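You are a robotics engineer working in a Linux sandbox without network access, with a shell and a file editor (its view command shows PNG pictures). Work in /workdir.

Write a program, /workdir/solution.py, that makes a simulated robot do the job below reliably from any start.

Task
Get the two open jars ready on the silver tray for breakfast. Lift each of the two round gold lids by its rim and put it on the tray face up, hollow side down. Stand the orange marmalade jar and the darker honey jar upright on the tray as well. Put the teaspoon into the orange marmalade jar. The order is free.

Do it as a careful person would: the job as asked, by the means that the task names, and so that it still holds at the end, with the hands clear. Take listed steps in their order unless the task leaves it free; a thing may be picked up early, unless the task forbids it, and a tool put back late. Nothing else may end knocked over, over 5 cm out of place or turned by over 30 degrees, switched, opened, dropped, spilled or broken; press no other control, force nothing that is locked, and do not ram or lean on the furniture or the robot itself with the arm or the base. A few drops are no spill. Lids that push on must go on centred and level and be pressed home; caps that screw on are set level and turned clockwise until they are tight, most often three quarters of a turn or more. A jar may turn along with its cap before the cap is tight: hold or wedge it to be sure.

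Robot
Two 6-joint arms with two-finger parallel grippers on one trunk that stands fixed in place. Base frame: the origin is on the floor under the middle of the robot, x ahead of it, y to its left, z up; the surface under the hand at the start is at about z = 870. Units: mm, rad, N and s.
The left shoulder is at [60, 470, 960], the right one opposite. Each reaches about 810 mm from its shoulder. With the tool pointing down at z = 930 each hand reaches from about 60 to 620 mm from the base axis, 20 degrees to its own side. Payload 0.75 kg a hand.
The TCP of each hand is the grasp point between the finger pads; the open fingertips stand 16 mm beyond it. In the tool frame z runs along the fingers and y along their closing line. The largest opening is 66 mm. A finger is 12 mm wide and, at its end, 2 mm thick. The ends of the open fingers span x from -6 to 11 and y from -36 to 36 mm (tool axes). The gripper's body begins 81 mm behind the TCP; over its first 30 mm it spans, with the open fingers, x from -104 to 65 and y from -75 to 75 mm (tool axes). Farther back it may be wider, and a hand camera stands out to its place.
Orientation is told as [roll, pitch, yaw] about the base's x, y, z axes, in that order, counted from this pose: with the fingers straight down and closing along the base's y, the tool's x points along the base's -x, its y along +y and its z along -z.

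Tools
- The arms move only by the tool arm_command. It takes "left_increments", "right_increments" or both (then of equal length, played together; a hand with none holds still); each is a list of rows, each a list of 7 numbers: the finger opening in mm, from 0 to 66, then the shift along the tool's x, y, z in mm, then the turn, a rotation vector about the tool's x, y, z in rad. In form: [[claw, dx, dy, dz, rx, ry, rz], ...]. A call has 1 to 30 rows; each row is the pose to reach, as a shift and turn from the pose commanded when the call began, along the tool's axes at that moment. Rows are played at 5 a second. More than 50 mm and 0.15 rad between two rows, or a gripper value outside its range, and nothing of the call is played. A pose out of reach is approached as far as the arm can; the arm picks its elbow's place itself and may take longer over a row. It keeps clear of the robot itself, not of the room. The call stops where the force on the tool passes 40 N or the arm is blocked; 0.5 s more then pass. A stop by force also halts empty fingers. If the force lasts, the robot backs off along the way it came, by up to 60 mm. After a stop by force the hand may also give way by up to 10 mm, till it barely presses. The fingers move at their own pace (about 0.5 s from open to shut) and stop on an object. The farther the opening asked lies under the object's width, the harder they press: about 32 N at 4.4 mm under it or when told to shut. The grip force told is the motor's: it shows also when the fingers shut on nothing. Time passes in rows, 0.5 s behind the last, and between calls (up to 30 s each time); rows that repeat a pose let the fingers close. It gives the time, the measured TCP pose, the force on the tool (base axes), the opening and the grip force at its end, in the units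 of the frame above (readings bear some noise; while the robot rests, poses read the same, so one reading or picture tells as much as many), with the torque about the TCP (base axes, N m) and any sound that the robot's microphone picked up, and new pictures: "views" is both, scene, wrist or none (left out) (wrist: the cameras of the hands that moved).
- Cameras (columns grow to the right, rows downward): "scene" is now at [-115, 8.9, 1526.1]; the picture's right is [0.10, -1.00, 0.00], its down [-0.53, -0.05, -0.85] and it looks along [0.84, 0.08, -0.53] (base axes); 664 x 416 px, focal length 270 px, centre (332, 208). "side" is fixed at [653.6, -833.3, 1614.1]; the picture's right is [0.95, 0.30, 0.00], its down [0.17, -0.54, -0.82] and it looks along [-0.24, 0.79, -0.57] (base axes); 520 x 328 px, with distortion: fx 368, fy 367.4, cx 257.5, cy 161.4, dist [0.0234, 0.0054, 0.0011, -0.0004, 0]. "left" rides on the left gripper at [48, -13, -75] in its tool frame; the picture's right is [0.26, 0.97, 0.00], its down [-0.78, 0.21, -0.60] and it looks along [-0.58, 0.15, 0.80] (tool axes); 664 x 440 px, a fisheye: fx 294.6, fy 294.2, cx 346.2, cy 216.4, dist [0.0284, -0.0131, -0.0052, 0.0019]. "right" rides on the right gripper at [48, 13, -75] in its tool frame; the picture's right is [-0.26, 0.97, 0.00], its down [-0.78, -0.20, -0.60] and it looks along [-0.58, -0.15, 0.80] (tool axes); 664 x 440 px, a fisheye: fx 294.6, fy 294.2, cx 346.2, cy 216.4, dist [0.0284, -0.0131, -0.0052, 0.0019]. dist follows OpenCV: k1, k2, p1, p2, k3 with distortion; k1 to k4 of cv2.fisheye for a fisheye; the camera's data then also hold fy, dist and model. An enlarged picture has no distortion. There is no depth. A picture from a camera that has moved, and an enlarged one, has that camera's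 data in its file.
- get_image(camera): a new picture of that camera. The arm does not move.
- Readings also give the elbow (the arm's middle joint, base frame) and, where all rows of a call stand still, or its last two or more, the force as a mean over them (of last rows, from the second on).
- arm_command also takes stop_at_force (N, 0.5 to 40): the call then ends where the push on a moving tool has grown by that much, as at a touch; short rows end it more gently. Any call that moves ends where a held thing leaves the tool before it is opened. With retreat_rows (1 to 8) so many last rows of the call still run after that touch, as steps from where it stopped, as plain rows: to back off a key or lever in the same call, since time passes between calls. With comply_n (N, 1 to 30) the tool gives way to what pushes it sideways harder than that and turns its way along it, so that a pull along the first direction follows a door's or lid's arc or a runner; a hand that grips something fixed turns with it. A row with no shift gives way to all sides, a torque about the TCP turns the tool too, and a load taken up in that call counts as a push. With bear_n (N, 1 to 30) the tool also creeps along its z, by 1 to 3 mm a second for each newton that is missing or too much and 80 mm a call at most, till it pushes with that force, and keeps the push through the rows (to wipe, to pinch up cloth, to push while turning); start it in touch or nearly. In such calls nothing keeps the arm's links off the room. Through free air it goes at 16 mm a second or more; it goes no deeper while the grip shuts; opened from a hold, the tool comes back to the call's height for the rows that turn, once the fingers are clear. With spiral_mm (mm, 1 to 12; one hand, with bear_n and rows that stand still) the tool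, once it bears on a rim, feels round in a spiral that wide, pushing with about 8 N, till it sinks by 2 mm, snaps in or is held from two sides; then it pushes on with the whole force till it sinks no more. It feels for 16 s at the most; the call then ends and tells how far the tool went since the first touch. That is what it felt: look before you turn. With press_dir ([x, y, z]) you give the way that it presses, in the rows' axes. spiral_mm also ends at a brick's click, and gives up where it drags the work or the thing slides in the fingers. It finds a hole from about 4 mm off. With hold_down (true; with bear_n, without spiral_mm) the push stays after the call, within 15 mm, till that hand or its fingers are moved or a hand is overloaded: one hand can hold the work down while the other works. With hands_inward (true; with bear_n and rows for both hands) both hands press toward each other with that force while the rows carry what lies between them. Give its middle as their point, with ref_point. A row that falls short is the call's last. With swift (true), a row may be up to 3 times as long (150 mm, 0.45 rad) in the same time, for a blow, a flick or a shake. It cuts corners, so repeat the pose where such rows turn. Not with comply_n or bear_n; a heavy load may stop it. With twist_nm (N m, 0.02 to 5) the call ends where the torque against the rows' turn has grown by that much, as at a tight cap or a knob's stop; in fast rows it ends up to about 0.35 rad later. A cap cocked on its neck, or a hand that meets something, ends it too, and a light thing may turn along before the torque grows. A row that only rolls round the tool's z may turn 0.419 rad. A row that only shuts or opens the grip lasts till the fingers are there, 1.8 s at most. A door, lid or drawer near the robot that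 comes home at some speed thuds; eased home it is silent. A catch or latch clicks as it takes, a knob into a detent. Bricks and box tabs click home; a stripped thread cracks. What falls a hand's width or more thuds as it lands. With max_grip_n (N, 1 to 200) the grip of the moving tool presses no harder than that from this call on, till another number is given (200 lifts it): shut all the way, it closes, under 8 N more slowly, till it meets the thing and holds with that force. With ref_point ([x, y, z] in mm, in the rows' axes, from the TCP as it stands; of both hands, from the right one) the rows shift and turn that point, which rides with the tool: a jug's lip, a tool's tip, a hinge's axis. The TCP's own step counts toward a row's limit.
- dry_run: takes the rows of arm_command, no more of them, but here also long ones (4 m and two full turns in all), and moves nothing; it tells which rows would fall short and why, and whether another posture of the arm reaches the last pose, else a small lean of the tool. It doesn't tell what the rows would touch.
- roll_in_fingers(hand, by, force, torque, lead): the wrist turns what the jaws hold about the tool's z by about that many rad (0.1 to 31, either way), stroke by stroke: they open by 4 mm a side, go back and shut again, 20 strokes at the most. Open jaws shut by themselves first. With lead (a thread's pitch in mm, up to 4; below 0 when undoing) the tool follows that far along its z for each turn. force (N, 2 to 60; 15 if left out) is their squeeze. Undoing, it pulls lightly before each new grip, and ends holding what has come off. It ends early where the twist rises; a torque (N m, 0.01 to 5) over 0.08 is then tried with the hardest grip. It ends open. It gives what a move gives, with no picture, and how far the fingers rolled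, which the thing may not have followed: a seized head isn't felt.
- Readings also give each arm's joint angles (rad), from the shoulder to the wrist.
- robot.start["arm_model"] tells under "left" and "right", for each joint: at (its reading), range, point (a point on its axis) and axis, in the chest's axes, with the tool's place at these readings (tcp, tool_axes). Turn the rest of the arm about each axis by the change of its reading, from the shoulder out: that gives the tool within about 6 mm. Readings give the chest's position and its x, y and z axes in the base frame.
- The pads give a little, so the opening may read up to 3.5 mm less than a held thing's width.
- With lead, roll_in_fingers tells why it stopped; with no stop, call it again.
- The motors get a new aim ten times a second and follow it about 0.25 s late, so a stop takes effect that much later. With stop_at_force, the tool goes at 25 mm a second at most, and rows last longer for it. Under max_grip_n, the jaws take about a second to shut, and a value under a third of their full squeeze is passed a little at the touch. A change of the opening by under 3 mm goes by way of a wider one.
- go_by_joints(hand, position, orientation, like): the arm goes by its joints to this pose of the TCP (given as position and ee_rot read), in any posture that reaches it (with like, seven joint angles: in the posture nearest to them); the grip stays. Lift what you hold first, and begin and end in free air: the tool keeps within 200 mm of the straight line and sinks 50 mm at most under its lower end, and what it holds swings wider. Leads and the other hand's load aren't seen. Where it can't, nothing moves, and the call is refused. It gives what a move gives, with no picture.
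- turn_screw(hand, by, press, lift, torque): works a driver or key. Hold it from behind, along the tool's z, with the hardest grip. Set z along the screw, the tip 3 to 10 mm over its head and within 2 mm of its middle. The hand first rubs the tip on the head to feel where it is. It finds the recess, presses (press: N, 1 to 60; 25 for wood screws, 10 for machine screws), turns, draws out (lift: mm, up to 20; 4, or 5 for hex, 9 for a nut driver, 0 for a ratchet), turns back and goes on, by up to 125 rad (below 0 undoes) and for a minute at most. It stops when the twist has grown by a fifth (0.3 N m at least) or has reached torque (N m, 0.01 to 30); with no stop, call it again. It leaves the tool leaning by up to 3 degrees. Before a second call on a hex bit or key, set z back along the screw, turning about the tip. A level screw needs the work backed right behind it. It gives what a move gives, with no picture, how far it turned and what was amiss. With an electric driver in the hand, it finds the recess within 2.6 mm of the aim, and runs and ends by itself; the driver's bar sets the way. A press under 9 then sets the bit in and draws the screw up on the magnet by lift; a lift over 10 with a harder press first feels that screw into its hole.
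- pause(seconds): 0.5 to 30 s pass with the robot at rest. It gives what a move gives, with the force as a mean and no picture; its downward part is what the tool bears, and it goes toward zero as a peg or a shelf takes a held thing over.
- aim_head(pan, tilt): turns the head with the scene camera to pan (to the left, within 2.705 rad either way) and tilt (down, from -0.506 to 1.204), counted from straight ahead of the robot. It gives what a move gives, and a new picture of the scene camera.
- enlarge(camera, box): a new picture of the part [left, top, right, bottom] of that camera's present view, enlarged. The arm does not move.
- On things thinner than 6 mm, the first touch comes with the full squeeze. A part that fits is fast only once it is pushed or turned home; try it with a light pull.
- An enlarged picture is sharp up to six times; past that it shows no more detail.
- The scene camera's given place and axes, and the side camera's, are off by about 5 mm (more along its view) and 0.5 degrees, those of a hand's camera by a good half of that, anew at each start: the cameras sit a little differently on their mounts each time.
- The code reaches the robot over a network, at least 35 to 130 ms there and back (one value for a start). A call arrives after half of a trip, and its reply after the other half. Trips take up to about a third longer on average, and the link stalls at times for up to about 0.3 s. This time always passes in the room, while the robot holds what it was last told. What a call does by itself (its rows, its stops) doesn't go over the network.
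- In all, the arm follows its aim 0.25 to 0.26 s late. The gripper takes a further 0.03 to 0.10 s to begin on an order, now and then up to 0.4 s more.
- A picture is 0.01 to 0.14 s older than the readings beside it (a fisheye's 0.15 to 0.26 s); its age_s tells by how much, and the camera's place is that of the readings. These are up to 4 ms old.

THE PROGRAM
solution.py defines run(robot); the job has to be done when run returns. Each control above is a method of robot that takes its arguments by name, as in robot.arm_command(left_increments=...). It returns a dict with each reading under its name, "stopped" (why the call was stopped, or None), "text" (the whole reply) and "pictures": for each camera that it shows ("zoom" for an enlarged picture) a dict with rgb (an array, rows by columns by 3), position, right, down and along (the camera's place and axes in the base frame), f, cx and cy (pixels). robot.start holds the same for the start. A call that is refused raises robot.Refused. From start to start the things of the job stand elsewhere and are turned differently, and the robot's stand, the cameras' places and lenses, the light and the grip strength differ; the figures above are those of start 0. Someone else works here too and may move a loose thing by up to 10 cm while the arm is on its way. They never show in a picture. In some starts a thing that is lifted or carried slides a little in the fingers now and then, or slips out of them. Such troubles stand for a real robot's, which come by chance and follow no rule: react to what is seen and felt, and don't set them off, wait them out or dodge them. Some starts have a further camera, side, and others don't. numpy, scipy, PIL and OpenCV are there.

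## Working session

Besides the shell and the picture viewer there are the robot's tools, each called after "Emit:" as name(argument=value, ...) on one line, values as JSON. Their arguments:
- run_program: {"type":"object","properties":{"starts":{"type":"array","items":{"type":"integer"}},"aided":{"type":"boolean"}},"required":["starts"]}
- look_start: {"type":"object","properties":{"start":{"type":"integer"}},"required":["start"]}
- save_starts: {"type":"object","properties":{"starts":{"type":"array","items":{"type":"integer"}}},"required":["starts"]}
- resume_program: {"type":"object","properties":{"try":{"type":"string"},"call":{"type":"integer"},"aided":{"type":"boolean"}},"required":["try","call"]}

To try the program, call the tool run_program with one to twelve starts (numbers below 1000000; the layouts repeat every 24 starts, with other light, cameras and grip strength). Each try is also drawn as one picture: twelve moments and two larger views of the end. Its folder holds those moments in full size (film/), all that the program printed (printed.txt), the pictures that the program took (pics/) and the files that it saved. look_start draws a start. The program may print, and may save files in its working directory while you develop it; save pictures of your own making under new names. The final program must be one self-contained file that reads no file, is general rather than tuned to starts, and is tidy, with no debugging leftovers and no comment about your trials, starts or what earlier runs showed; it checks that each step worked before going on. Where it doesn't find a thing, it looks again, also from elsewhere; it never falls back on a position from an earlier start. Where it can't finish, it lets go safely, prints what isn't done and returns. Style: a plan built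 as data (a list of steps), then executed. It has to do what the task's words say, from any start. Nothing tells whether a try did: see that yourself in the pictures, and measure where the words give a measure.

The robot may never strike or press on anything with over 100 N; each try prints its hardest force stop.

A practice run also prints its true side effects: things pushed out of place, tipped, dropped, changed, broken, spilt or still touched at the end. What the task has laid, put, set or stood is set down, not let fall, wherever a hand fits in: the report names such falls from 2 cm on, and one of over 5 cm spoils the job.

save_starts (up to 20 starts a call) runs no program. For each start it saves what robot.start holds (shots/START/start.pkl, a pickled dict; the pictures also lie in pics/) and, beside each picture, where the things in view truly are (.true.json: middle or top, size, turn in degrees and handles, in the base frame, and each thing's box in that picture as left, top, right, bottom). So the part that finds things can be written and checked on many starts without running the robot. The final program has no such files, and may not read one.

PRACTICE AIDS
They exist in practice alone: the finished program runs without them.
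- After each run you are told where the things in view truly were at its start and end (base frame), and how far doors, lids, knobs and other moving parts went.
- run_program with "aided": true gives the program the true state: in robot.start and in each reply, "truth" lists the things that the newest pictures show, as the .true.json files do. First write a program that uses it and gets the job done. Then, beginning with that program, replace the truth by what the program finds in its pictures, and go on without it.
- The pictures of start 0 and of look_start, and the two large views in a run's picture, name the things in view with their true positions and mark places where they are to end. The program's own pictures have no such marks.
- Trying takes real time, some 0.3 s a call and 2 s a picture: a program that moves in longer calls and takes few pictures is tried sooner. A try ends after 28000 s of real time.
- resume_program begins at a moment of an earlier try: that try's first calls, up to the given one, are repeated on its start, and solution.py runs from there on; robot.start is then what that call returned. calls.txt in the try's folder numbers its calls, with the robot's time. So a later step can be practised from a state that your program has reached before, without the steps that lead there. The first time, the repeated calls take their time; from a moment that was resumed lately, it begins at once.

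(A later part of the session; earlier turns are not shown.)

```bash
cd /workdir && ls -la . src dev runs && cat src/a_head.py src/b_arm.py
```

```text
.:
total 48
drwxr-xr-x  8 agent agent  4096 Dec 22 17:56 .
drwxr-xr-x 22 root  root   4096 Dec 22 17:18 ..
drwxr-xr-x  3 agent agent  4096 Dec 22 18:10 dev
drwxr-xr-x  2 agent agent  4096 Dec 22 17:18 pics
drwxr-xr-x 13 agent agent  4096 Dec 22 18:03 runs
drwxr-xr-x 42 agent agent  4096 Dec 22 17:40 shots
-rw-r--r--  1 agent agent 13894 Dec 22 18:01 solution.py
drwxr-xr-x  2 agent agent  4096 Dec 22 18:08 src
drwxr-xr-x  3 agent agent  4096 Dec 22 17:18 start0

dev:
total 9488
drwxr-xr-x 3 agent agent    4096 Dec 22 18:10 .
drwxr-xr-x 8 agent agent    4096 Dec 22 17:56 ..
drwxr-xr-x 2 agent agent    4096 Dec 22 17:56 __pycache__
-rw-r--r-- 1 agent agent    1462 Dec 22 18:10 col.py
-rw-r--r-- 1 agent agent    3777 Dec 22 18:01 collect.py
-rw-r--r-- 1 agent agent    1433 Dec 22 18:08 common.py
-rw-r--r-- 1 agent agent    1647 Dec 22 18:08 ev1.py
-rw-r--r-- 1 agent agent     952 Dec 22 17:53 fing.py
-rw-r--r-- 1 agent agent    2564 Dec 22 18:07 fingfit.py
-rw-r--r-- 1 agent agent    1166 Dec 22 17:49 head0.py
-rw-r--r-- 1 agent agent    1958 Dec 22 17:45 kin.py
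-rw-r--r-- 1 agent agent     485 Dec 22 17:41 list.py
-rw-r--r-- 1 agent agent 1664715 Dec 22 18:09 m.png
-rw-r--r-- 1 agent agent     441 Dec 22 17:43 montage.py
-rw-r--r-- 1 agent agent   10697 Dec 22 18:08 o.txt
-rw-r--r-- 1 agent agent    1876 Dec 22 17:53 prof.py
-rw-r--r-- 1 agent agent 3982930 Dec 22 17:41 scenes0.png
-rw-r--r-- 1 agent agent 3980397 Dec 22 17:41 scenes1.png
-rw-r--r-- 1 agent agent    1546 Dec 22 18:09 sp.py
-rw-r--r-- 1 agent agent     323 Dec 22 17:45 t1.py
-rw-r--r-- 1 agent agent    1266 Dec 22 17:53 vis.py

runs:
total 52
drwxr-xr-x 13 agent agent 4096 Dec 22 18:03 .
drwxr-xr-x  8 agent agent 4096 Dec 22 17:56 ..
drwxr-xr-x  4 agent agent 4096 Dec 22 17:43 003_start0
drwxr-xr-x  4 agent agent 4096 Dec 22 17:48 004_start0
drwxr-xr-x  4 agent agent 4096 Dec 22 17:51 005_start10
drwxr-xr-x  4 agent agent 4096 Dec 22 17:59 006_start1
drwxr-xr-x  4 agent agent 4096 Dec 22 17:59 006_start2
drwxr-xr-x  4 agent agent 4096 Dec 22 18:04 007_start12
drwxr-xr-x  4 agent agent 4096 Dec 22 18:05 007_start20
drwxr-xr-x  4 agent agent 4096 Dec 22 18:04 007_start39
drwxr-xr-x  4 agent agent 4096 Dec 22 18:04 007_start4
drwxr-xr-x  4 agent agent 4096 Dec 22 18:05 007_start47
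drwxr-xr-x  4 agent agent 4096 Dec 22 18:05 007_start6

src:
total 36
drwxr-xr-x 2 agent agent 4096 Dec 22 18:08 .
drwxr-xr-x 8 agent agent 4096 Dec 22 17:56 ..
-rw-r--r-- 1 agent agent 3095 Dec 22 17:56 a_head.py
-rw-r--r-- 1 agent agent 7022 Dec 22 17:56 b_arm.py
-rw-r--r-- 1 agent agent 5874 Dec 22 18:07 c_view.py
-rw-r--r-- 1 agent agent 4557 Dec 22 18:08 d_shapes.py
"""Breakfast tray: two lids and two open jars go onto the tray, the teaspoon into the marmalade.

The head camera surveys the counter, a plan (a list of steps) is made from what it shows, and
the steps are carried out one by one. Each grasp is steered by the hand's own camera. After
each step the counter is surveyed again, and the plan is made anew if anything is amiss.
Units are mm and rad, in the base frame unless the tool frame is named.
"""
import itertools
from dataclasses import dataclass, replace

import cv2
import numpy as np
from scipy import ndimage
from scipy.spatial.transform import Rotation

TABLE = 870.0
UP = np.array([0.0, 0.0, 1.0])
HANDS = ("left", "right")
OPEN = 66.0


class Trouble(Exception):
    """A step did not work out; the counter has to be looked at again."""


# ---------------------------------------------------------------- geometry

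def unit(v):
    return v / np.maximum(np.linalg.norm(v, axis=-1, keepdims=True), 1e-9)


def wrap(angle):
    return (angle + np.pi) % (2 * np.pi) - np.pi


def turn(vector):
    return Rotation.from_rotvec(vector).as_matrix()


def turn_of(matrix):
    return Rotation.from_matrix(matrix).as_rotvec()


def about_y(angle):
    c, s = np.cos(angle), np.sin(angle)
    return np.array([[c, 0, s], [0, 1, 0], [-s, 0, c]])


def about_z(angle):
    c, s = np.cos(angle), np.sin(angle)
    return np.array([[c, -s, 0], [s, c, 0], [0, 0, 1]])


def heading(vector):
    return np.arctan2(vector[1], vector[0])


def level(angle):
    """The horizontal unit vector with that heading."""
    return np.array([np.cos(angle), np.sin(angle), 0.0])


def apart(a, b):
    """Horizontal distance."""
    return np.hypot(a[..., 0] - b[..., 0], a[..., 1] - b[..., 1])


@dataclass(frozen=True, eq=False)
class Pose:
    at: np.ndarray
    axes: np.ndarray

    def place(self, points):
        """From this frame to the base frame."""
        return self.at + np.asarray(points, float) @ self.axes.T

    def local(self, points):
        """From the base frame to this frame."""
        return (np.asarray(points, float) - self.at) @ self.axes

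    def times(self, inner):
        return Pose(self.place(inner.at), self.axes @ inner.axes)

    def holding(self, outer):
        """The other pose as seen from this frame."""
        return Pose(self.local(outer.at), self.axes.T @ outer.axes)

    def inverse(self):
        return Pose(-self.at @ self.axes, self.axes.T)

    def shifted(self, by):
        return Pose(self.at + by, self.axes)

    def turned(self, vector, pivot):
        matrix = turn(vector)
        return Pose(pivot + matrix @ (self.at - pivot), matrix @ self.axes)

    def toward(self, other, part):
        rotation = turn(part * turn_of(other.axes @ self.axes.T))
        return Pose(self.at + part * (other.at - self.at), rotation @ self.axes)

    def gap(self, other):
        """Distance and angle to the other pose."""
        return np.linalg.norm(other.at - self.at), np.linalg.norm(turn_of(other.axes @ self.axes.T))


def upright(at, yaw=0.0):
    return Pose(np.array(at, float), about_z(yaw))


# ---------------------------------------------------------------- arm kinematics

FINGERS_DOWN = np.diag([-1.0, 1.0, -1.0])
SHOULDER = {"left": np.array([60.0, 470.0, 960.0]), "right": np.array([60.0, -470.0, 960.0])}
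UPPER_ARM, UPPER_BEND = np.hypot(300.0, 60.0), np.arctan2(60.0, 300.0)
FOREARM, HAND_LENGTH = 300.0, 200.0
JOINT_LOW = np.array([-3.054, -1.815, UPPER_BEND + 0.15, -3.054, -1.832, -3.054])
JOINT_HIGH = np.array([3.054, 1.221, 3.106, 3.054, 2.199, 3.054])
JOINT_SIGN = {"left": np.array([-1, 1, 1, -1, 1, -1]), "right": np.ones(6)}


def tool_axes(yaw, pitch):
    """Fingers leaning by pitch from straight down toward the heading yaw, closing level."""
    return about_z(yaw) @ about_y(-pitch) @ FINGERS_DOWN


def skeleton(hand, joints):
    """Elbow, wrist and tool pose at these joint angles."""
    swing = about_z(joints[0])
    elbow = SHOULDER[hand] + UPPER_ARM * (swing @ about_y(joints[1] + UPPER_BEND))[:, 2]
    forearm = swing @ about_y(joints[1] + joints[2])
    wrist = elbow + FOREARM * forearm[:, 2]
    axes = forearm @ about_z(joints[3]) @ about_y(joints[4]) @ about_z(joints[5])
    return elbow, wrist, Pose(wrist + HAND_LENGTH * axes[:, 2], axes)


def joints_for(hand, pose):
    """Joint angles for a tool pose, elbow up and wrist unflipped; stretched out if it is too far."""
    wrist = pose.at - HAND_LENGTH * pose.axes[:, 2] - SHOULDER[hand]
    bend = np.arccos(np.clip((wrist @ wrist - UPPER_ARM ** 2 - FOREARM ** 2) / (2 * UPPER_ARM * FOREARM), -1, 1))
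    lean = np.arctan2(np.hypot(wrist[0], wrist[1]), wrist[2])
    shoulder = lean - np.arctan2(FOREARM * np.sin(bend), UPPER_ARM + FOREARM * np.cos(bend)) - UPPER_BEND
    swing, elbow = heading(wrist), bend + UPPER_BEND
    rest = (about_z(swing) @ about_y(shoulder + elbow)).T @ pose.axes
    roll, pitch = heading(rest[:, 2]), np.arccos(np.clip(rest[2, 2], -1, 1))
    spin = np.arctan2(rest[2, 1], -rest[2, 0])
    if abs(roll) > np.pi / 2:
        roll, pitch, spin = wrap(roll + np.pi), -pitch, wrap(spin + np.pi)
    return np.array([swing, shoulder, elbow, roll, pitch, spin])


def slack(joints):
    """How far the nearest joint is from the end of its range."""
    return min((joints - JOINT_LOW).min(), (JOINT_HIGH - joints).min())


def straight(start, goal, stride):
    """Poses along the straight way, starting and ending gently."""
    distance, angle = start.gap(goal)
    count = int(np.ceil(1.5 * max(distance / stride, angle / 0.1, 0.1)))
    parts = np.arange(1, count + 1) / count
    return [start.toward(goal, t * t * (3 - 2 * t)) for t in parts]


def swung(hand, start, goal, stride):
    """Poses along the way on which every joint turns evenly, starting and ending gently."""
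    first, last = joints_for(hand, start), joints_for(hand, goal)
    span = max(np.abs(last - first).max(), start.gap(goal)[1])
    count = int(np.ceil(1.5 * max(start.gap(goal)[0] / stride, span / 0.1, 0.1)))
    parts = np.arange(1, count + 1) / count
    return [skeleton(hand, first + t * t * (3 - 2 * t) * (last - first))[2] for t in parts]


class Arm:
    """Moves one hand by its readings and makes up for the friction in its soft joints."""

    FRICTION = np.array([0.003, 0.017, 0.011, 0.003, 0.006, 0.003])

    def __init__(self, robot, hand):
        self.robot, self.hand = robot, hand
        self.note(robot.start)
        self.aim = self.pose
        self.opening = OPEN
        self.way = np.zeros(6)
        self.lag = {1: -self.FRICTION, -1: self.FRICTION.copy()}

    def note(self, reply):
        hand = self.hand
        axes = Rotation.from_euler("xyz", reply[hand + "_ee_rot"]).as_matrix() @ FINGERS_DOWN
        self.pose = Pose(np.array(reply[hand + "_position"], float), axes)
        self.width = reply[hand + "_gripper_width"]
        self.force = np.array(reply[hand + "_contact_force"], float)
        self.joints = joints_for(hand, self.pose)

    def play(self, aims, **options):
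        """Sends the aims as rows, as many calls as it takes."""
        dense, last = [], self.aim
        for aim in aims:
            distance, angle = last.gap(aim)
            count = int(max(distance / 48, angle / 0.145)) + 1
            dense += [last.toward(aim, (k + 1) / count) for k in range(count)]
            last = aim
        for first in range(0, len(dense), 30):
            part = dense[first:first + 30]
            steps = [self.aim.holding(aim) for aim in part]
            rows = [[float(v) for v in (self.opening, *s.at, *turn_of(s.axes))] for s in steps]
            reply = self.robot.arm_command(**{self.hand + "_increments": rows}, **options)
            self.note(reply)
            self.aim = part[-1]
            if reply["stopped"]:
                self.aim, self.way = self.pose, np.zeros(6)
                raise Trouble(f"the {self.hand} arm was stopped: {reply['stopped']}")

    def follow(self, poses, learn=True):
        """Goes through the poses, each joint led by the lag that it showed when last turning that way."""
        start, earlier_way = self.joints, self.way
        reached, command, way = start, joints_for(self.hand, self.aim), self.way
        aims = []
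        for pose in poses:
            wanted = joints_for(self.hand, pose)
            moves = np.abs(wanted - reached) > np.where(np.sign(wanted - reached) == way, 0.0004, 0.12 * self.FRICTION)
            way = np.where(moves, np.sign(wanted - reached), way)
            reached = np.where(moves, wanted, reached)
            command = np.where(moves, wanted - np.where(way > 0, self.lag[1], self.lag[-1]), command)
            command = np.clip(command, JOINT_LOW - [0, 0, 0.1, 0, 0, 0], JOINT_HIGH)
            aims.append(skeleton(self.hand, command)[2])
        self.play(aims + aims[-1:])
        self.way = way
        if learn:
            seen = np.clip(self.joints - command, -0.08, 0.08)
            drift = seen - np.where(way > 0, self.lag[1], self.lag[-1])
            shared = (way == earlier_way) | (np.abs(reached - start) > 0.15)
            for side in (1, -1):
                self.lag[side] = self.lag[side] + drift * (reached != start) * ((way == side) | shared)
            middle = (self.lag[1] + self.lag[-1]) / 2
            half = np.clip((self.lag[-1] - self.lag[1]) / 2, 0.4 * self.FRICTION, 1.8 * self.FRICTION)
            middle = np.where(way > 0, self.lag[1] + half, np.where(way < 0, self.lag[-1] - half, middle))
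            self.lag = {1: middle - half, -1: middle + half}

    def settle(self, goal, within):
        for _ in range(4):
            if self.pose.gap(goal)[0] <= within:
                break
            self.follow([goal])

    def go(self, goal, stride=25.0, within=3.0):
        self.follow(straight(self.pose, goal, stride))
        self.settle(goal, within)

    def swing(self, goal, stride=40.0, within=5.0):
        self.follow(swung(self.hand, self.pose, goal, stride))
        self.settle(goal, within)

    def grip(self, opening, **options):
        self.opening = opening
        self.play([self.aim] * 4, **options)
```

```bash
cd /workdir && cat src/c_view.py src/d_shapes.py dev/common.py dev/ev1.py
```

```text
# ---------------------------------------------------------------- pictures

class View:
    """A picture together with the camera that took it."""

    def __init__(self, picture, pose=None):
        self.rgb = picture["rgb"].astype(np.float32)
        self.size = np.array(self.rgb.shape[1::-1])
        self.focal = np.array([picture["f"], picture.get("fy", picture["f"])])
        self.middle = np.array([picture["cx"], picture["cy"]])
        self.model, self.dist = picture.get("model"), picture.get("dist")
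        axes = np.stack([picture["right"], picture["down"], picture["along"]], axis=1)
        self.pose = pose or Pose(np.array(picture["position"], float), Rotation.from_matrix(axes).as_matrix())
        self.usable = np.ones(self.rgb.shape[:2], np.float32)
        if self.model == "fisheye":
            self.usable = cv2.erode((self.rgb.max(axis=2) > 8).astype(np.float32), np.ones((5, 5)))

    def pixels(self, points):
        seen = self.pose.local(points)
        off = np.maximum(np.hypot(seen[..., 0], seen[..., 1]), 1e-9)
        angle = np.minimum(np.arctan2(off, seen[..., 2]), 1.45)
        if self.model == "fisheye":
            radius = angle * np.polyval([*self.dist[::-1], 1.0], angle ** 2)
        else:
            radius = np.tan(angle)
            if self.model == "radial":
                radius = radius * np.polyval([*self.dist[1::-1], 1.0], np.minimum(radius, 1.5) ** 2)
        return self.middle + self.focal * seen[..., :2] * (radius / off)[..., None]

    def scale(self, point):
        """Pixels per mm at that point."""
        return self.focal[0] / np.linalg.norm(point - self.pose.at)

    def shows(self, point, margin=0):
        pixel = self.pixels(point)
        return bool(np.all(pixel >= margin) and np.all(pixel < self.size - margin))


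def sample(image, pixels):
    """Values at pixels (rows x columns x 2); zero outside the picture."""
    return cv2.remap(image, pixels.astype(np.float32), None, cv2.INTER_LINEAR)


def blurred(image, sigma):
    return cv2.GaussianBlur(image, (0, 0), sigma)


def slopes(image):
    return cv2.Sobel(image, cv2.CV_32F, 1, 0, scale=0.125), cv2.Sobel(image, cv2.CV_32F, 0, 1, scale=0.125)


def disc(radius):
    return cv2.getStructuringElement(cv2.MORPH_ELLIPSE, (2 * int(radius) + 1,) * 2)


def ramp(values, low, high):
    return np.clip((values - low) / (high - low), 0, 1).astype(np.float32)


def in_picture(view, points, outward):
    """Pixels of outline points and the outline's normals there."""
    pixels = view.pixels(points)
    return pixels, unit(view.pixels(points + 0.2 * outward) - pixels)


def seek(view, mask, outline, pose, shifts, blur):
    """Of the shifted poses, the one whose outline lies best on the mask's edge, with its score."""
    points, outward = outline(pose, view.pose.at)
    normals = in_picture(view, points, outward)[1]
    slope_x, slope_y = (s * view.usable for s in slopes(blurred(mask, blur)))
    pixels = view.pixels(points + shifts[:, None])
    fall = -(sample(slope_x, pixels) * normals[:, 0] + sample(slope_y, pixels) * normals[:, 1])
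    scores = fall.mean(axis=1) * blur * 2.5
    return pose.shifted(shifts[scores.argmax()]), scores.max()


@dataclass
class Fit:
    pose: Pose
    support: float      # the part of the visible outline that lies on an edge
    visible: float      # the part of the outline that the picture shows


def fit(view, mask, outline, start, expected, pivot, spread, reach=6.0, swell=0.0):
    """Moves a rigid outline from start onto the mask's edge.

    spread holds the standard deviations of its shift and its turn about pivot from the expected
    pose; reach and swell (by how much the mask is wider than the thing) are in pixels.
    """
    pose, spread = start, np.maximum(np.asarray(spread, float), 1e-5)
    for width in (reach / 2, reach / 3, reach / 5, 0.9, 0.7):
        width = max(width, 0.7)
        points, outward = outline(pose, view.pose.at)
        pixels, normals = in_picture(view, points, outward)
        motions = [np.broadcast_to(axis, points.shape) for axis in np.eye(3)]
        motions += [np.cross(axis, points - pivot) for axis in np.eye(3)]
        jacobian = np.stack([((view.pixels(points + 1e-3 * m) - pixels) * normals).sum(1) * 1e3 for m in motions], 1)
        offsets = np.arange(-np.ceil(3.5 * width), np.ceil(3.5 * width) + 0.1, 0.5)
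        probes = pixels[:, None] + (offsets + swell)[:, None] * normals[:, None]
        usable = sample(view.usable, probes).min(axis=1) > 0.99
        fall = np.maximum(-np.gradient(sample(mask, probes), axis=1), 0) * usable[:, None]
        rotation = turn_of(pose.axes @ expected.axes.T)
        so_far = np.r_[pose.at - expected.turned(rotation, pivot).at, rotation]
        step, weight = np.zeros(6), np.zeros(len(points))
        for _ in range(6):
            near = fall * np.exp(-0.5 * ((offsets - (jacobian @ step)[:, None]) / width) ** 2)
            total = near.sum(axis=1) + 1e-6
            wanted, weight = near @ offsets / total, total / (total + 0.3)
            weighted = jacobian.T * weight * (30 / len(points) / width ** 2)
            step = np.linalg.solve(weighted @ jacobian + np.diag(spread ** -2), weighted @ wanted - so_far / spread ** 2)
        pose = pose.turned(step[3:], pivot).shifted(step[:3])
    return Fit(pose, float((weight > 0.35).sum() / max(usable.sum(), 1)), float(usable.mean()))


def grid(*spans):
    """All shifts on a grid; each span is (direction, half length, step)."""
    lines = [np.outer(np.arange(-np.floor(half / step), np.floor(half / step) + 1) * step, way) for way, half, step in spans]
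    return np.array([sum(parts) for parts in itertools.product(*lines)])


def curve_outline(points, tangents, eye):
    """Outline of a curve that runs anticlockwise round a thing as seen from eye."""
    return points, unit(np.cross(tangents, eye - points))


# ---------------------------------------------------------------- the shapes of things

def along(line, spacing):
    """Evenly spaced points on a polyline."""
    lengths = np.r_[0, np.cumsum(np.linalg.norm(np.diff(line, axis=0), axis=1))]
    places = np.arange(spacing / 2, lengths[-1], spacing)
    return np.stack([np.interp(places, lengths, column) for column in line.T], axis=1)


class Round:
    """A solid of revolution, given by (radius, height) from its foot to its top."""

    def __init__(self, profile):
        self.profile = np.array([(0, profile[0][1]), *profile, (0, profile[-1][1])], float)
        self.radius, self.height = self.profile.max(axis=0)
        self.rings = np.vstack([along(self.profile[1:-1], 2.0), profile])

    def outline(self, pose, eye):
        seen_from = pose.local(eye)
        low, high = self.profile[:-1], self.profile[1:]
        outward, upward = (high - low)[:, 1], (low - high)[:, 0]
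        facing = outward * low[:, 0] + upward * (low[:, 1] - seen_from[2])
        grazing = np.arccos(np.clip(facing / np.maximum(outward * np.hypot(*seen_from[:2]), 1e-6), -1, 1))
        path = np.vstack([np.linspace((*corner, a), (*corner, b), 16)
                          for corner, a, b in zip(high, grazing, grazing[1:])])
        radius, height, angle = path.T
        half = np.stack([radius * np.cos(angle), radius * np.sin(angle), height], axis=1)
        line = along(np.vstack([half, half[::-1] * [1, -1, 1]]), 2.0) @ about_z(heading(seen_from)).T
        rays = line - seen_from
        crossing = (self.rings[:, 1] - seen_from[2]) / np.where(np.abs(rays[:, 2:]) < 1e-3, 1e-3, rays[:, 2:])
        off_axis = np.linalg.norm(seen_from[:2] + crossing[..., None] * rays[:, None, :2], axis=2)
        free = (off_axis > self.rings[:, 0] - 0.3).all(axis=1)
        tangents = np.roll(line, -1, axis=0) - np.roll(line, 1, axis=0)
        return curve_outline(pose.place(line[free]), tangents[free] @ pose.axes.T, eye)


LID = Round([(30.1, 0), (30.1, 12), (29.5, 13.4), (28.2, 14)])
MARMALADE = Round([(31, 0), (34.5, 2), (36, 6), (36, 69), (34.5, 75), (28, 85), (29, 87), (27.4, 89.5),
                   (27.4, 95), (28, 97), (28, 100), (27, 103)])
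HONEY = Round([(30, 0), (33.5, 2), (35, 6), (35, 62), (33.5, 68), (27, 78), (28.2, 80), (26.2, 82.5),
               (26.2, 88), (26.8, 90), (26.8, 93), (26, 96)])


def finger_outline(opening):
    """The edges of the two fingertips as the hand's camera sees them."""
    edge = np.array([(11.3, 7.6, 0), (8.3, 0, 16), (-2.0, 0, 16), (-10.5, 2.1, -10)]) + (0, opening / 2, 0)
    parts = np.linspace(0.15, 0.85, 10)[:, None]
    points = np.vstack([a + parts * (b - a) for a, b in zip(edge, edge[1:])])
    tangents = np.repeat(np.diff(edge, axis=0), len(parts), axis=0)
    points, tangents = np.vstack([points, points * [1, -1, 1]]), np.vstack([tangents, tangents * [-1, 1, -1]])
    return lambda pose, eye: curve_outline(pose.place(points), tangents @ pose.axes.T, eye)


# ---------------------------------------------------------------- telling things from the counter

def balanced(view, centre):
    """The picture with its colours divided by that of the counter around centre."""
    ring = grid(((1, 0, 0), 160, 10), ((0, 1, 0), 160, 10)) + (centre[0], centre[1], TABLE)
    colours = sample(view.rgb, view.pixels(ring)[None])[0]
    light = colours.mean(axis=1)
    plain = (light > 0.6 * np.percentile(light, 95)) & (np.ptp(colours, axis=1) < 0.4 * light)
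    return view.rgb / (np.median(colours[plain], axis=0) if plain.any() else np.full(3, 140, np.float32))


def warmth(colours):
    """Near 0 for the counter and for steel, over 0.3 for gold, orange and red."""
    return (colours[..., 0] - colours[..., 2]) / (colours[..., 0] + colours[..., 2] + 0.12)


def edginess(colours):
    """Relative change of colour from pixel to pixel."""
    smooth = blurred(colours, 0.6)
    slope_x, slope_y = slopes(smooth)
    return np.sqrt((slope_x ** 2 + slope_y ** 2).mean(axis=2)) / (0.5 + 0.5 * smooth.mean(axis=2))


def gold_mask(colours):
    return cv2.morphologyEx(ramp(warmth(colours), 0.08, 0.32), cv2.MORPH_CLOSE, disc(3))


def solid_mask(colours, gap):
    """Whatever is coloured or has sharp edges, with gaps of that many pixels closed."""
    mask = np.maximum(ramp(warmth(colours), 0.1, 0.35), ramp(edginess(colours), 0.02, 0.07))
    return cv2.morphologyEx(mask, cv2.MORPH_CLOSE, disc(gap))


def finger_mask(view):
    grey = view.rgb.mean(axis=2)
    return ramp(-grey / np.percentile(grey[60:200, 220:460], 75), -0.95, -0.2)


import sys,pickle,glob,os,time
for f in sorted(glob.glob('/workdir/src/[a-z]_*.py')): exec(compile(open(f).read(),f,'exec'))
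from PIL import Image
np.set_printoptions(precision=1,suppress=True,linewidth=200)
def draw(v,items,box=None,K=1,gain=1.2,base=None):
    im=np.clip(v.rgb*gain,0,255).astype(np.uint8) if base is None else np.repeat((base*200).astype(np.uint8)[...,None],3,2)
    im=cv2.resize(im,None,fx=K,fy=K,interpolation=cv2.INTER_CUBIC)
    for pts,col in items:
        for u in (v.pixels(pts)+.5)*K-.5:
            if np.all(np.abs(u)<5000): cv2.circle(im,(int(u[0]*16),int(u[1]*16)),12,col,-1,cv2.LINE_AA,4)
    if box is not None:
        im=np.pad(im,((600,600),(600,600),(0,0)))[600+int(box[1]*K):600+int(box[1]*K)+int(box[3]*K),600+int(box[0]*K):600+int(box[0]*K)+int(box[2]*K)]
    return im
def sheet(ims,cols,path='/workdir/dev/m.png'):
    h=max(i.shape[0] for i in ims);w=max(i.shape[1] for i in ims)
    W=np.zeros((h*((len(ims)+cols-1)//cols),w*cols,3),np.uint8)
    for k,i in enumerate(ims): W[h*(k//cols):h*(k//cols)+i.shape[0],w*(k%cols):w*(k%cols)+i.shape[1]]=i
    Image.fromarray(W).save(path)
def calib(pic,pose,width=66):
    v=View(pic); v.pose=pose.holding(v.pose); I=upright([0,0,0]); F=finger_mask(v); o=finger_outline(width)
    p,sc=seek(v,F,o,I,grid(([1,0,0],10,1),([0,1,0],10,1),([0,0,1],9,3)),2)
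    f=fit(v,F,o,p,I,v.pose.at,[3,3,3,.005,.005,.005],5)
    return f.pose.holding(v.pose),f
exec(open('dev/common.py').read())
ims=[]
for run in sorted(glob.glob('runs/00[67]_*')):
    D=pickle.load(open(run+'/data.pkl','rb'))
    mount={}
    for h in HANDS:
        c=[calib(d['pics'][h],Pose(*d['pose'])) for d in D if d['hand']==h]
        good=[m for m,f in c if f.support>.95]
        if good: mount[h]=Pose(np.median([m.at for m in good],0),good[0].axes); print(run,h,len(good),len(c),mount[h].at,np.std([m.at for m in good],0).round(2).tolist())
    for d in D:
        if not d['hand'] or 'spoon' in d['tag']: continue
        h=d['hand']; P=Pose(*d['pose']); v=View(d['pics'][h],P.times(mount[h]))
        name=d['tag'][:-1]; t=min((t for t in d['truth'] if t['name']==name),key=lambda t:np.linalg.norm(t['centre']-P.at))
        S={'lid':LID,'honey jar':HONEY}.get(name,MARMALADE)
        E=upright([*t['centre'][:2],TABLE]); col=balanced(v,E.at)
        F=gold_mask(col) if S is LID else solid_mask(col,4)
        t0=time.time()
        p,sc=seek(v,F,S.outline,E,grid(([1,0,0],27,3),([0,1,0],27,3),([0,0,1],21,3)),3)
        f=fit(v,F,S.outline,p,E,P.at,[10,10,10,.06,.06,.06],8,0.3 if S is LID else 1.0)
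        top=f.pose.place([0,0,S.height-6]); Q=Rotation.align_vectors([UP],[f.pose.axes[:,2]])[0]
        A=about_z(P.axes[:,1]@[0,0,0]+heading(P.axes[:,1])-np.pi/2)
        print('  ',h[0],d['tag'][:3],d['tag'][-1],'seek %.2f sup %.2f vis %.2f'%(sc,f.support,f.visible),'off',(top-E.place([0,0,S.height-6]))@A,'tilt',np.degrees(Q.as_rotvec()@A)[:2],'tcp err',(E.place([0,0,S.height-6])-Q.apply(top-P.at)-P.at)@A)
        ims.append(draw(v,[(S.outline(f.pose,v.pose.at)[0],(0,255,0))],(200,0,300,200),1))
sheet(ims[:60],6)
```

```bash
cd /workdir && cat dev/collect.py dev/vis.py dev/montage.py; ls shots/0 shots/0/pics; cat shots/0/pics/000_scene.true.json
```

```text
import pickle
_log = open('log.txt', 'w')
_print = print
def print(*a): _print(*a, file=_log, flush=True)
np.set_printoptions(precision=2, suppress=True, linewidth=200)
sys_path = '/workdir/dev'
import sys; sys.path.insert(0, sys_path)
import vis
DATA = []
def park(hand):
    s = 1 if hand == 'left' else -1
    return Pose(SHOULDER[hand] + 260 * level(s * 0.5) + 200 * UP, tool_axes(s * 0.5, 0.0))
def zoom(robot, p, X, rad):
    u, v = vis.proj(p, X); h = p['f'] * rad / np.linalg.norm(np.array(X) - p['position'])
    H, W = p['rgb'].shape[:2]
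    return robot.enlarge(camera='scene', box=[int(max(0, u - h)), int(max(0, v - h*.63)), int(min(W, u + h)), int(min(H, v + h*.63))])
def run(robot):
    arms = {h: Arm(robot, h) for h in HANDS}
    def rec(tag, a, r, goal=None):
        DATA.append(dict(tag=tag, hand=a.hand if a else None, pose=(a.pose.at, a.pose.axes) if a else None, width=a.width if a else None, pics=r['pictures'], truth=r.get('truth'), joints=a.joints if a else None))
        if a: print(tag, a.hand, 'err', a.pose.at - goal.at, np.degrees(turn_of(a.pose.axes @ goal.axes.T)), 'q', a.joints, 'half', (a.lag[-1]-a.lag[1])*500, 'mid', (a.lag[-1]+a.lag[1])*500)
    for a in arms.values(): a.swing(park(a.hand))
    tray = [t for t in robot.start['truth'] if t['name'] == 'baking tray'][0]['centre']
    r = robot.aim_head(pan=float(np.arctan2(tray[1], tray[0] + 100)), tilt=0.8)
    rec('survey', None, r)
    T = [t for t in r['truth'] if 'size' in t]
    for t in T:
        rec('zoom ' + t['name'], None, zoom(robot, r['pictures']['scene'], t['centre'], 300 if 'tray' in t['name'] else 130))
    def fresh(t, r):
        c = [u for u in r['truth'] if u['name'] == t['name']]
        c = [u for u in c if np.linalg.norm(np.array(u['centre']) - t['centre']) < 150]
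        return c[0] if c else t
    for t in T:
        if 'tray' in t['name']: continue
        c = np.array(t['centre'], float)
        hand = 'left' if c[1] > 0 else 'right'
        a = arms[hand]
        def target(t):
            c = np.array(t['centre'], float); yaw = heading(c - SHOULDER[hand])
            if t['name'] == 'lid':
                R = tool_axes(yaw, np.radians(25)); g = Pose(c + 2.5 * UP - 11 * R[:, 2], R)
                return [g.shifted(-R[:, 2] * d) for d in (130, 80, 35, 18)]
            if 'jar' in t['name']:
                c[2] = t['foot_top_z'][1] - 7
                for pitch in range(30, 66, 5):
                    R = tool_axes(yaw, np.radians(pitch)); g = Pose(c - 6 * R[:, 2], R)
                    if slack(joints_for(hand, g)) > 0.2: break
                u = level(yaw)
                return [g.shifted(-u * d + UP * h) for d, h in ((130, 110), (110, 60), (55, 30), (35, 18))]
            yaw = np.radians(t['yaw']); c = c - 52 * level(yaw); c[2] = 872
            R = tool_axes(yaw + np.pi, -np.radians(10)); g = Pose(c - 16 * R[:, 2], R)
            q = joints_for(hand, g)
            if abs(q[5]) > 2.95:
                g = g.turned(UP * (q[5] - np.sign(q[5]) * 2.95), c)
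            return [g.shifted(UP * d + level(yaw) * e) for d, e in ((150, 60), (110, 70), (45, 20), (18, 0))]
        G = target(t)
        if min(slack(joints_for(hand, g)) for g in G[1:]) < 0.0: print('skip', t['name'], [joints_for(hand, g) for g in G]); continue
        high = Pose(np.r_[G[0].at[:2], max(1060, G[0].at[2])], G[0].axes)
        while slack(joints_for(hand, high)) < 0.02: high = high.shifted(-10 * level(heading(high.at - SHOULDER[hand])))
        a.swing(high)
        for k in (1, 2, 3):
            g = target(t)[k]
            a.go(g, within=1.5)
            r = robot.get_image(camera=hand); rec(t['name'] + str(k), a, r, g)
            t = fresh(t, r)
        a.go(high); a.swing(park(hand))
    pickle.dump(DATA, open('data.pkl', 'wb'))
import json, numpy as np, cv2
from PIL import Image
from scipy.spatial.transform import Rotation as Rot
def load(path):
    p = json.load(open(path[:-4] + '.json'))
    p = {k: np.array(v) if isinstance(v, list) else v for k, v in p.items()}
    p['rgb'] = np.array(Image.open(path).convert('RGB'))
    return p
def axes(p): 
    u,s,v=np.linalg.svd(np.stack([p['right'], p['down'], p['along']], 1)); return u@v
def pix(p, c):
    r = np.maximum(np.hypot(c[..., 0], c[..., 1]),1e-9); th = np.arctan2(r, c[..., 2])
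    if p.get('model') == 'fisheye':
        k = p['dist']; g = th * (1 + k[0]*th**2 + k[1]*th**4 + k[2]*th**6 + k[3]*th**8)
    else: g = np.tan(np.minimum(th,1.5))
    return np.stack([p['cx'] + p['f']*g*c[..., 0]/r, p['cy'] + p.get('fy', p['f'])*g*c[..., 1]/r], -1)
def ray(p, uv):
    uv=np.asarray(uv,float)
    x=(uv[...,0]-p['cx'])/p['f']; y=(uv[...,1]-p['cy'])/p.get('fy',p['f']); g=np.maximum(np.hypot(x,y),1e-9)
    if p.get('model') == 'fisheye':
        k=p['dist']; th=g.copy()
        for _ in range(10): th=g/(1 + k[0]*th**2 + k[1]*th**4 + k[2]*th**6 + k[3]*th**8)
    else: th=np.arctan(g)
    return np.stack([np.sin(th)*x/g,np.sin(th)*y/g,np.cos(th)],-1)
def proj(p, X): return pix(p, (np.asarray(X, float) - p['position']) @ axes(p))
import sys
from PIL import Image
out=sys.argv[1]; cols=int(sys.argv[2]); sc=float(sys.argv[3]); fs=sys.argv[4:]
ims=[Image.open(f).convert('RGB') for f in fs]
ims=[i.resize((int(i.width*sc),int(i.height*sc)),Image.LANCZOS) if sc!=1 else i for i in ims]
w=max(i.width for i in ims);h=max(i.height for i in ims)
W=Image.new('RGB',(w*cols,h*((len(ims)+cols-1)//cols)))
for k,i in enumerate(ims): W.paste(i,(w*(k%cols),h*(k//cols)))
W.save(out)
shots/0:
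pics
start.pkl

shots/0/pics:
000_left.json
000_left.png
000_left.true.json
000_right.json
000_right.png
000_right.true.json
000_scene.json
000_scene.png
000_scene.true.json
000_side.json
000_side.png
000_side.true.json
{"time_s": 0.0, "things": [{"name": "lid", "centre": [470.0, 356.0, 877.0], "size": [61.0, 61.0, 14.0], "yaw": -180.0, "tilt": 0, "foot_top_z": [870.0, 884.0], "box": [231, 268, 251, 285]}, {"name": "baking tray", "centre": [560.0, 96.0, 879.0], "size": [390.0, 270.0, 18.0], "yaw": -90.0, "tilt": 0, "foot_top_z": [870.0, 888.0], "box": [258, 233, 385, 297]}, {"name": "lid", "centre": [470.0, -164.0, 877.0], "size": [60.0, 59.0, 14.0], "yaw": -180.0, "tilt": 0, "foot_top_z": [870.0, 884.0], "box": [396, 280, 416, 298]}, {"name": "honey jar", "centre": [660.0, -283.0, 918.0], "size": [70.0, 70.0, 96.0], "yaw": -17.0, "tilt": 0, "foot_top_z": [870.0, 966.0], "box": [422, 226, 446, 258]}, {"name": "orange marmalade jar", "centre": [702.0, 359.0, 921.0], "size": [72.0, 72.0, 103.0], "yaw": 30.0, "tilt": 0, "foot_top_z": [870.0, 973.0], "box": [252, 224, 272, 238]}, {"name": "teaspoon", "centre": [361.0, 286.0, 877.0], "size": [140.0, 29.0, 14.0], "yaw": -111.0, "tilt": 0, "foot_top_z": [870.0, 884.0], "handles": [[368.0, 304.0, 877.0]], "box": [232, 298, 271, 317]}, {"name": "hob power key", "centre": [399.0, -775.0, 874.0], "handles": [[399.0, -775.0, 876.0]], "moves": "slides", "axis": [0.0, 0.0, -1.0], "now": -0.0, "shut_open": [0.0, 2.0], "box": [636, 326, 645, 332]}]}
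```

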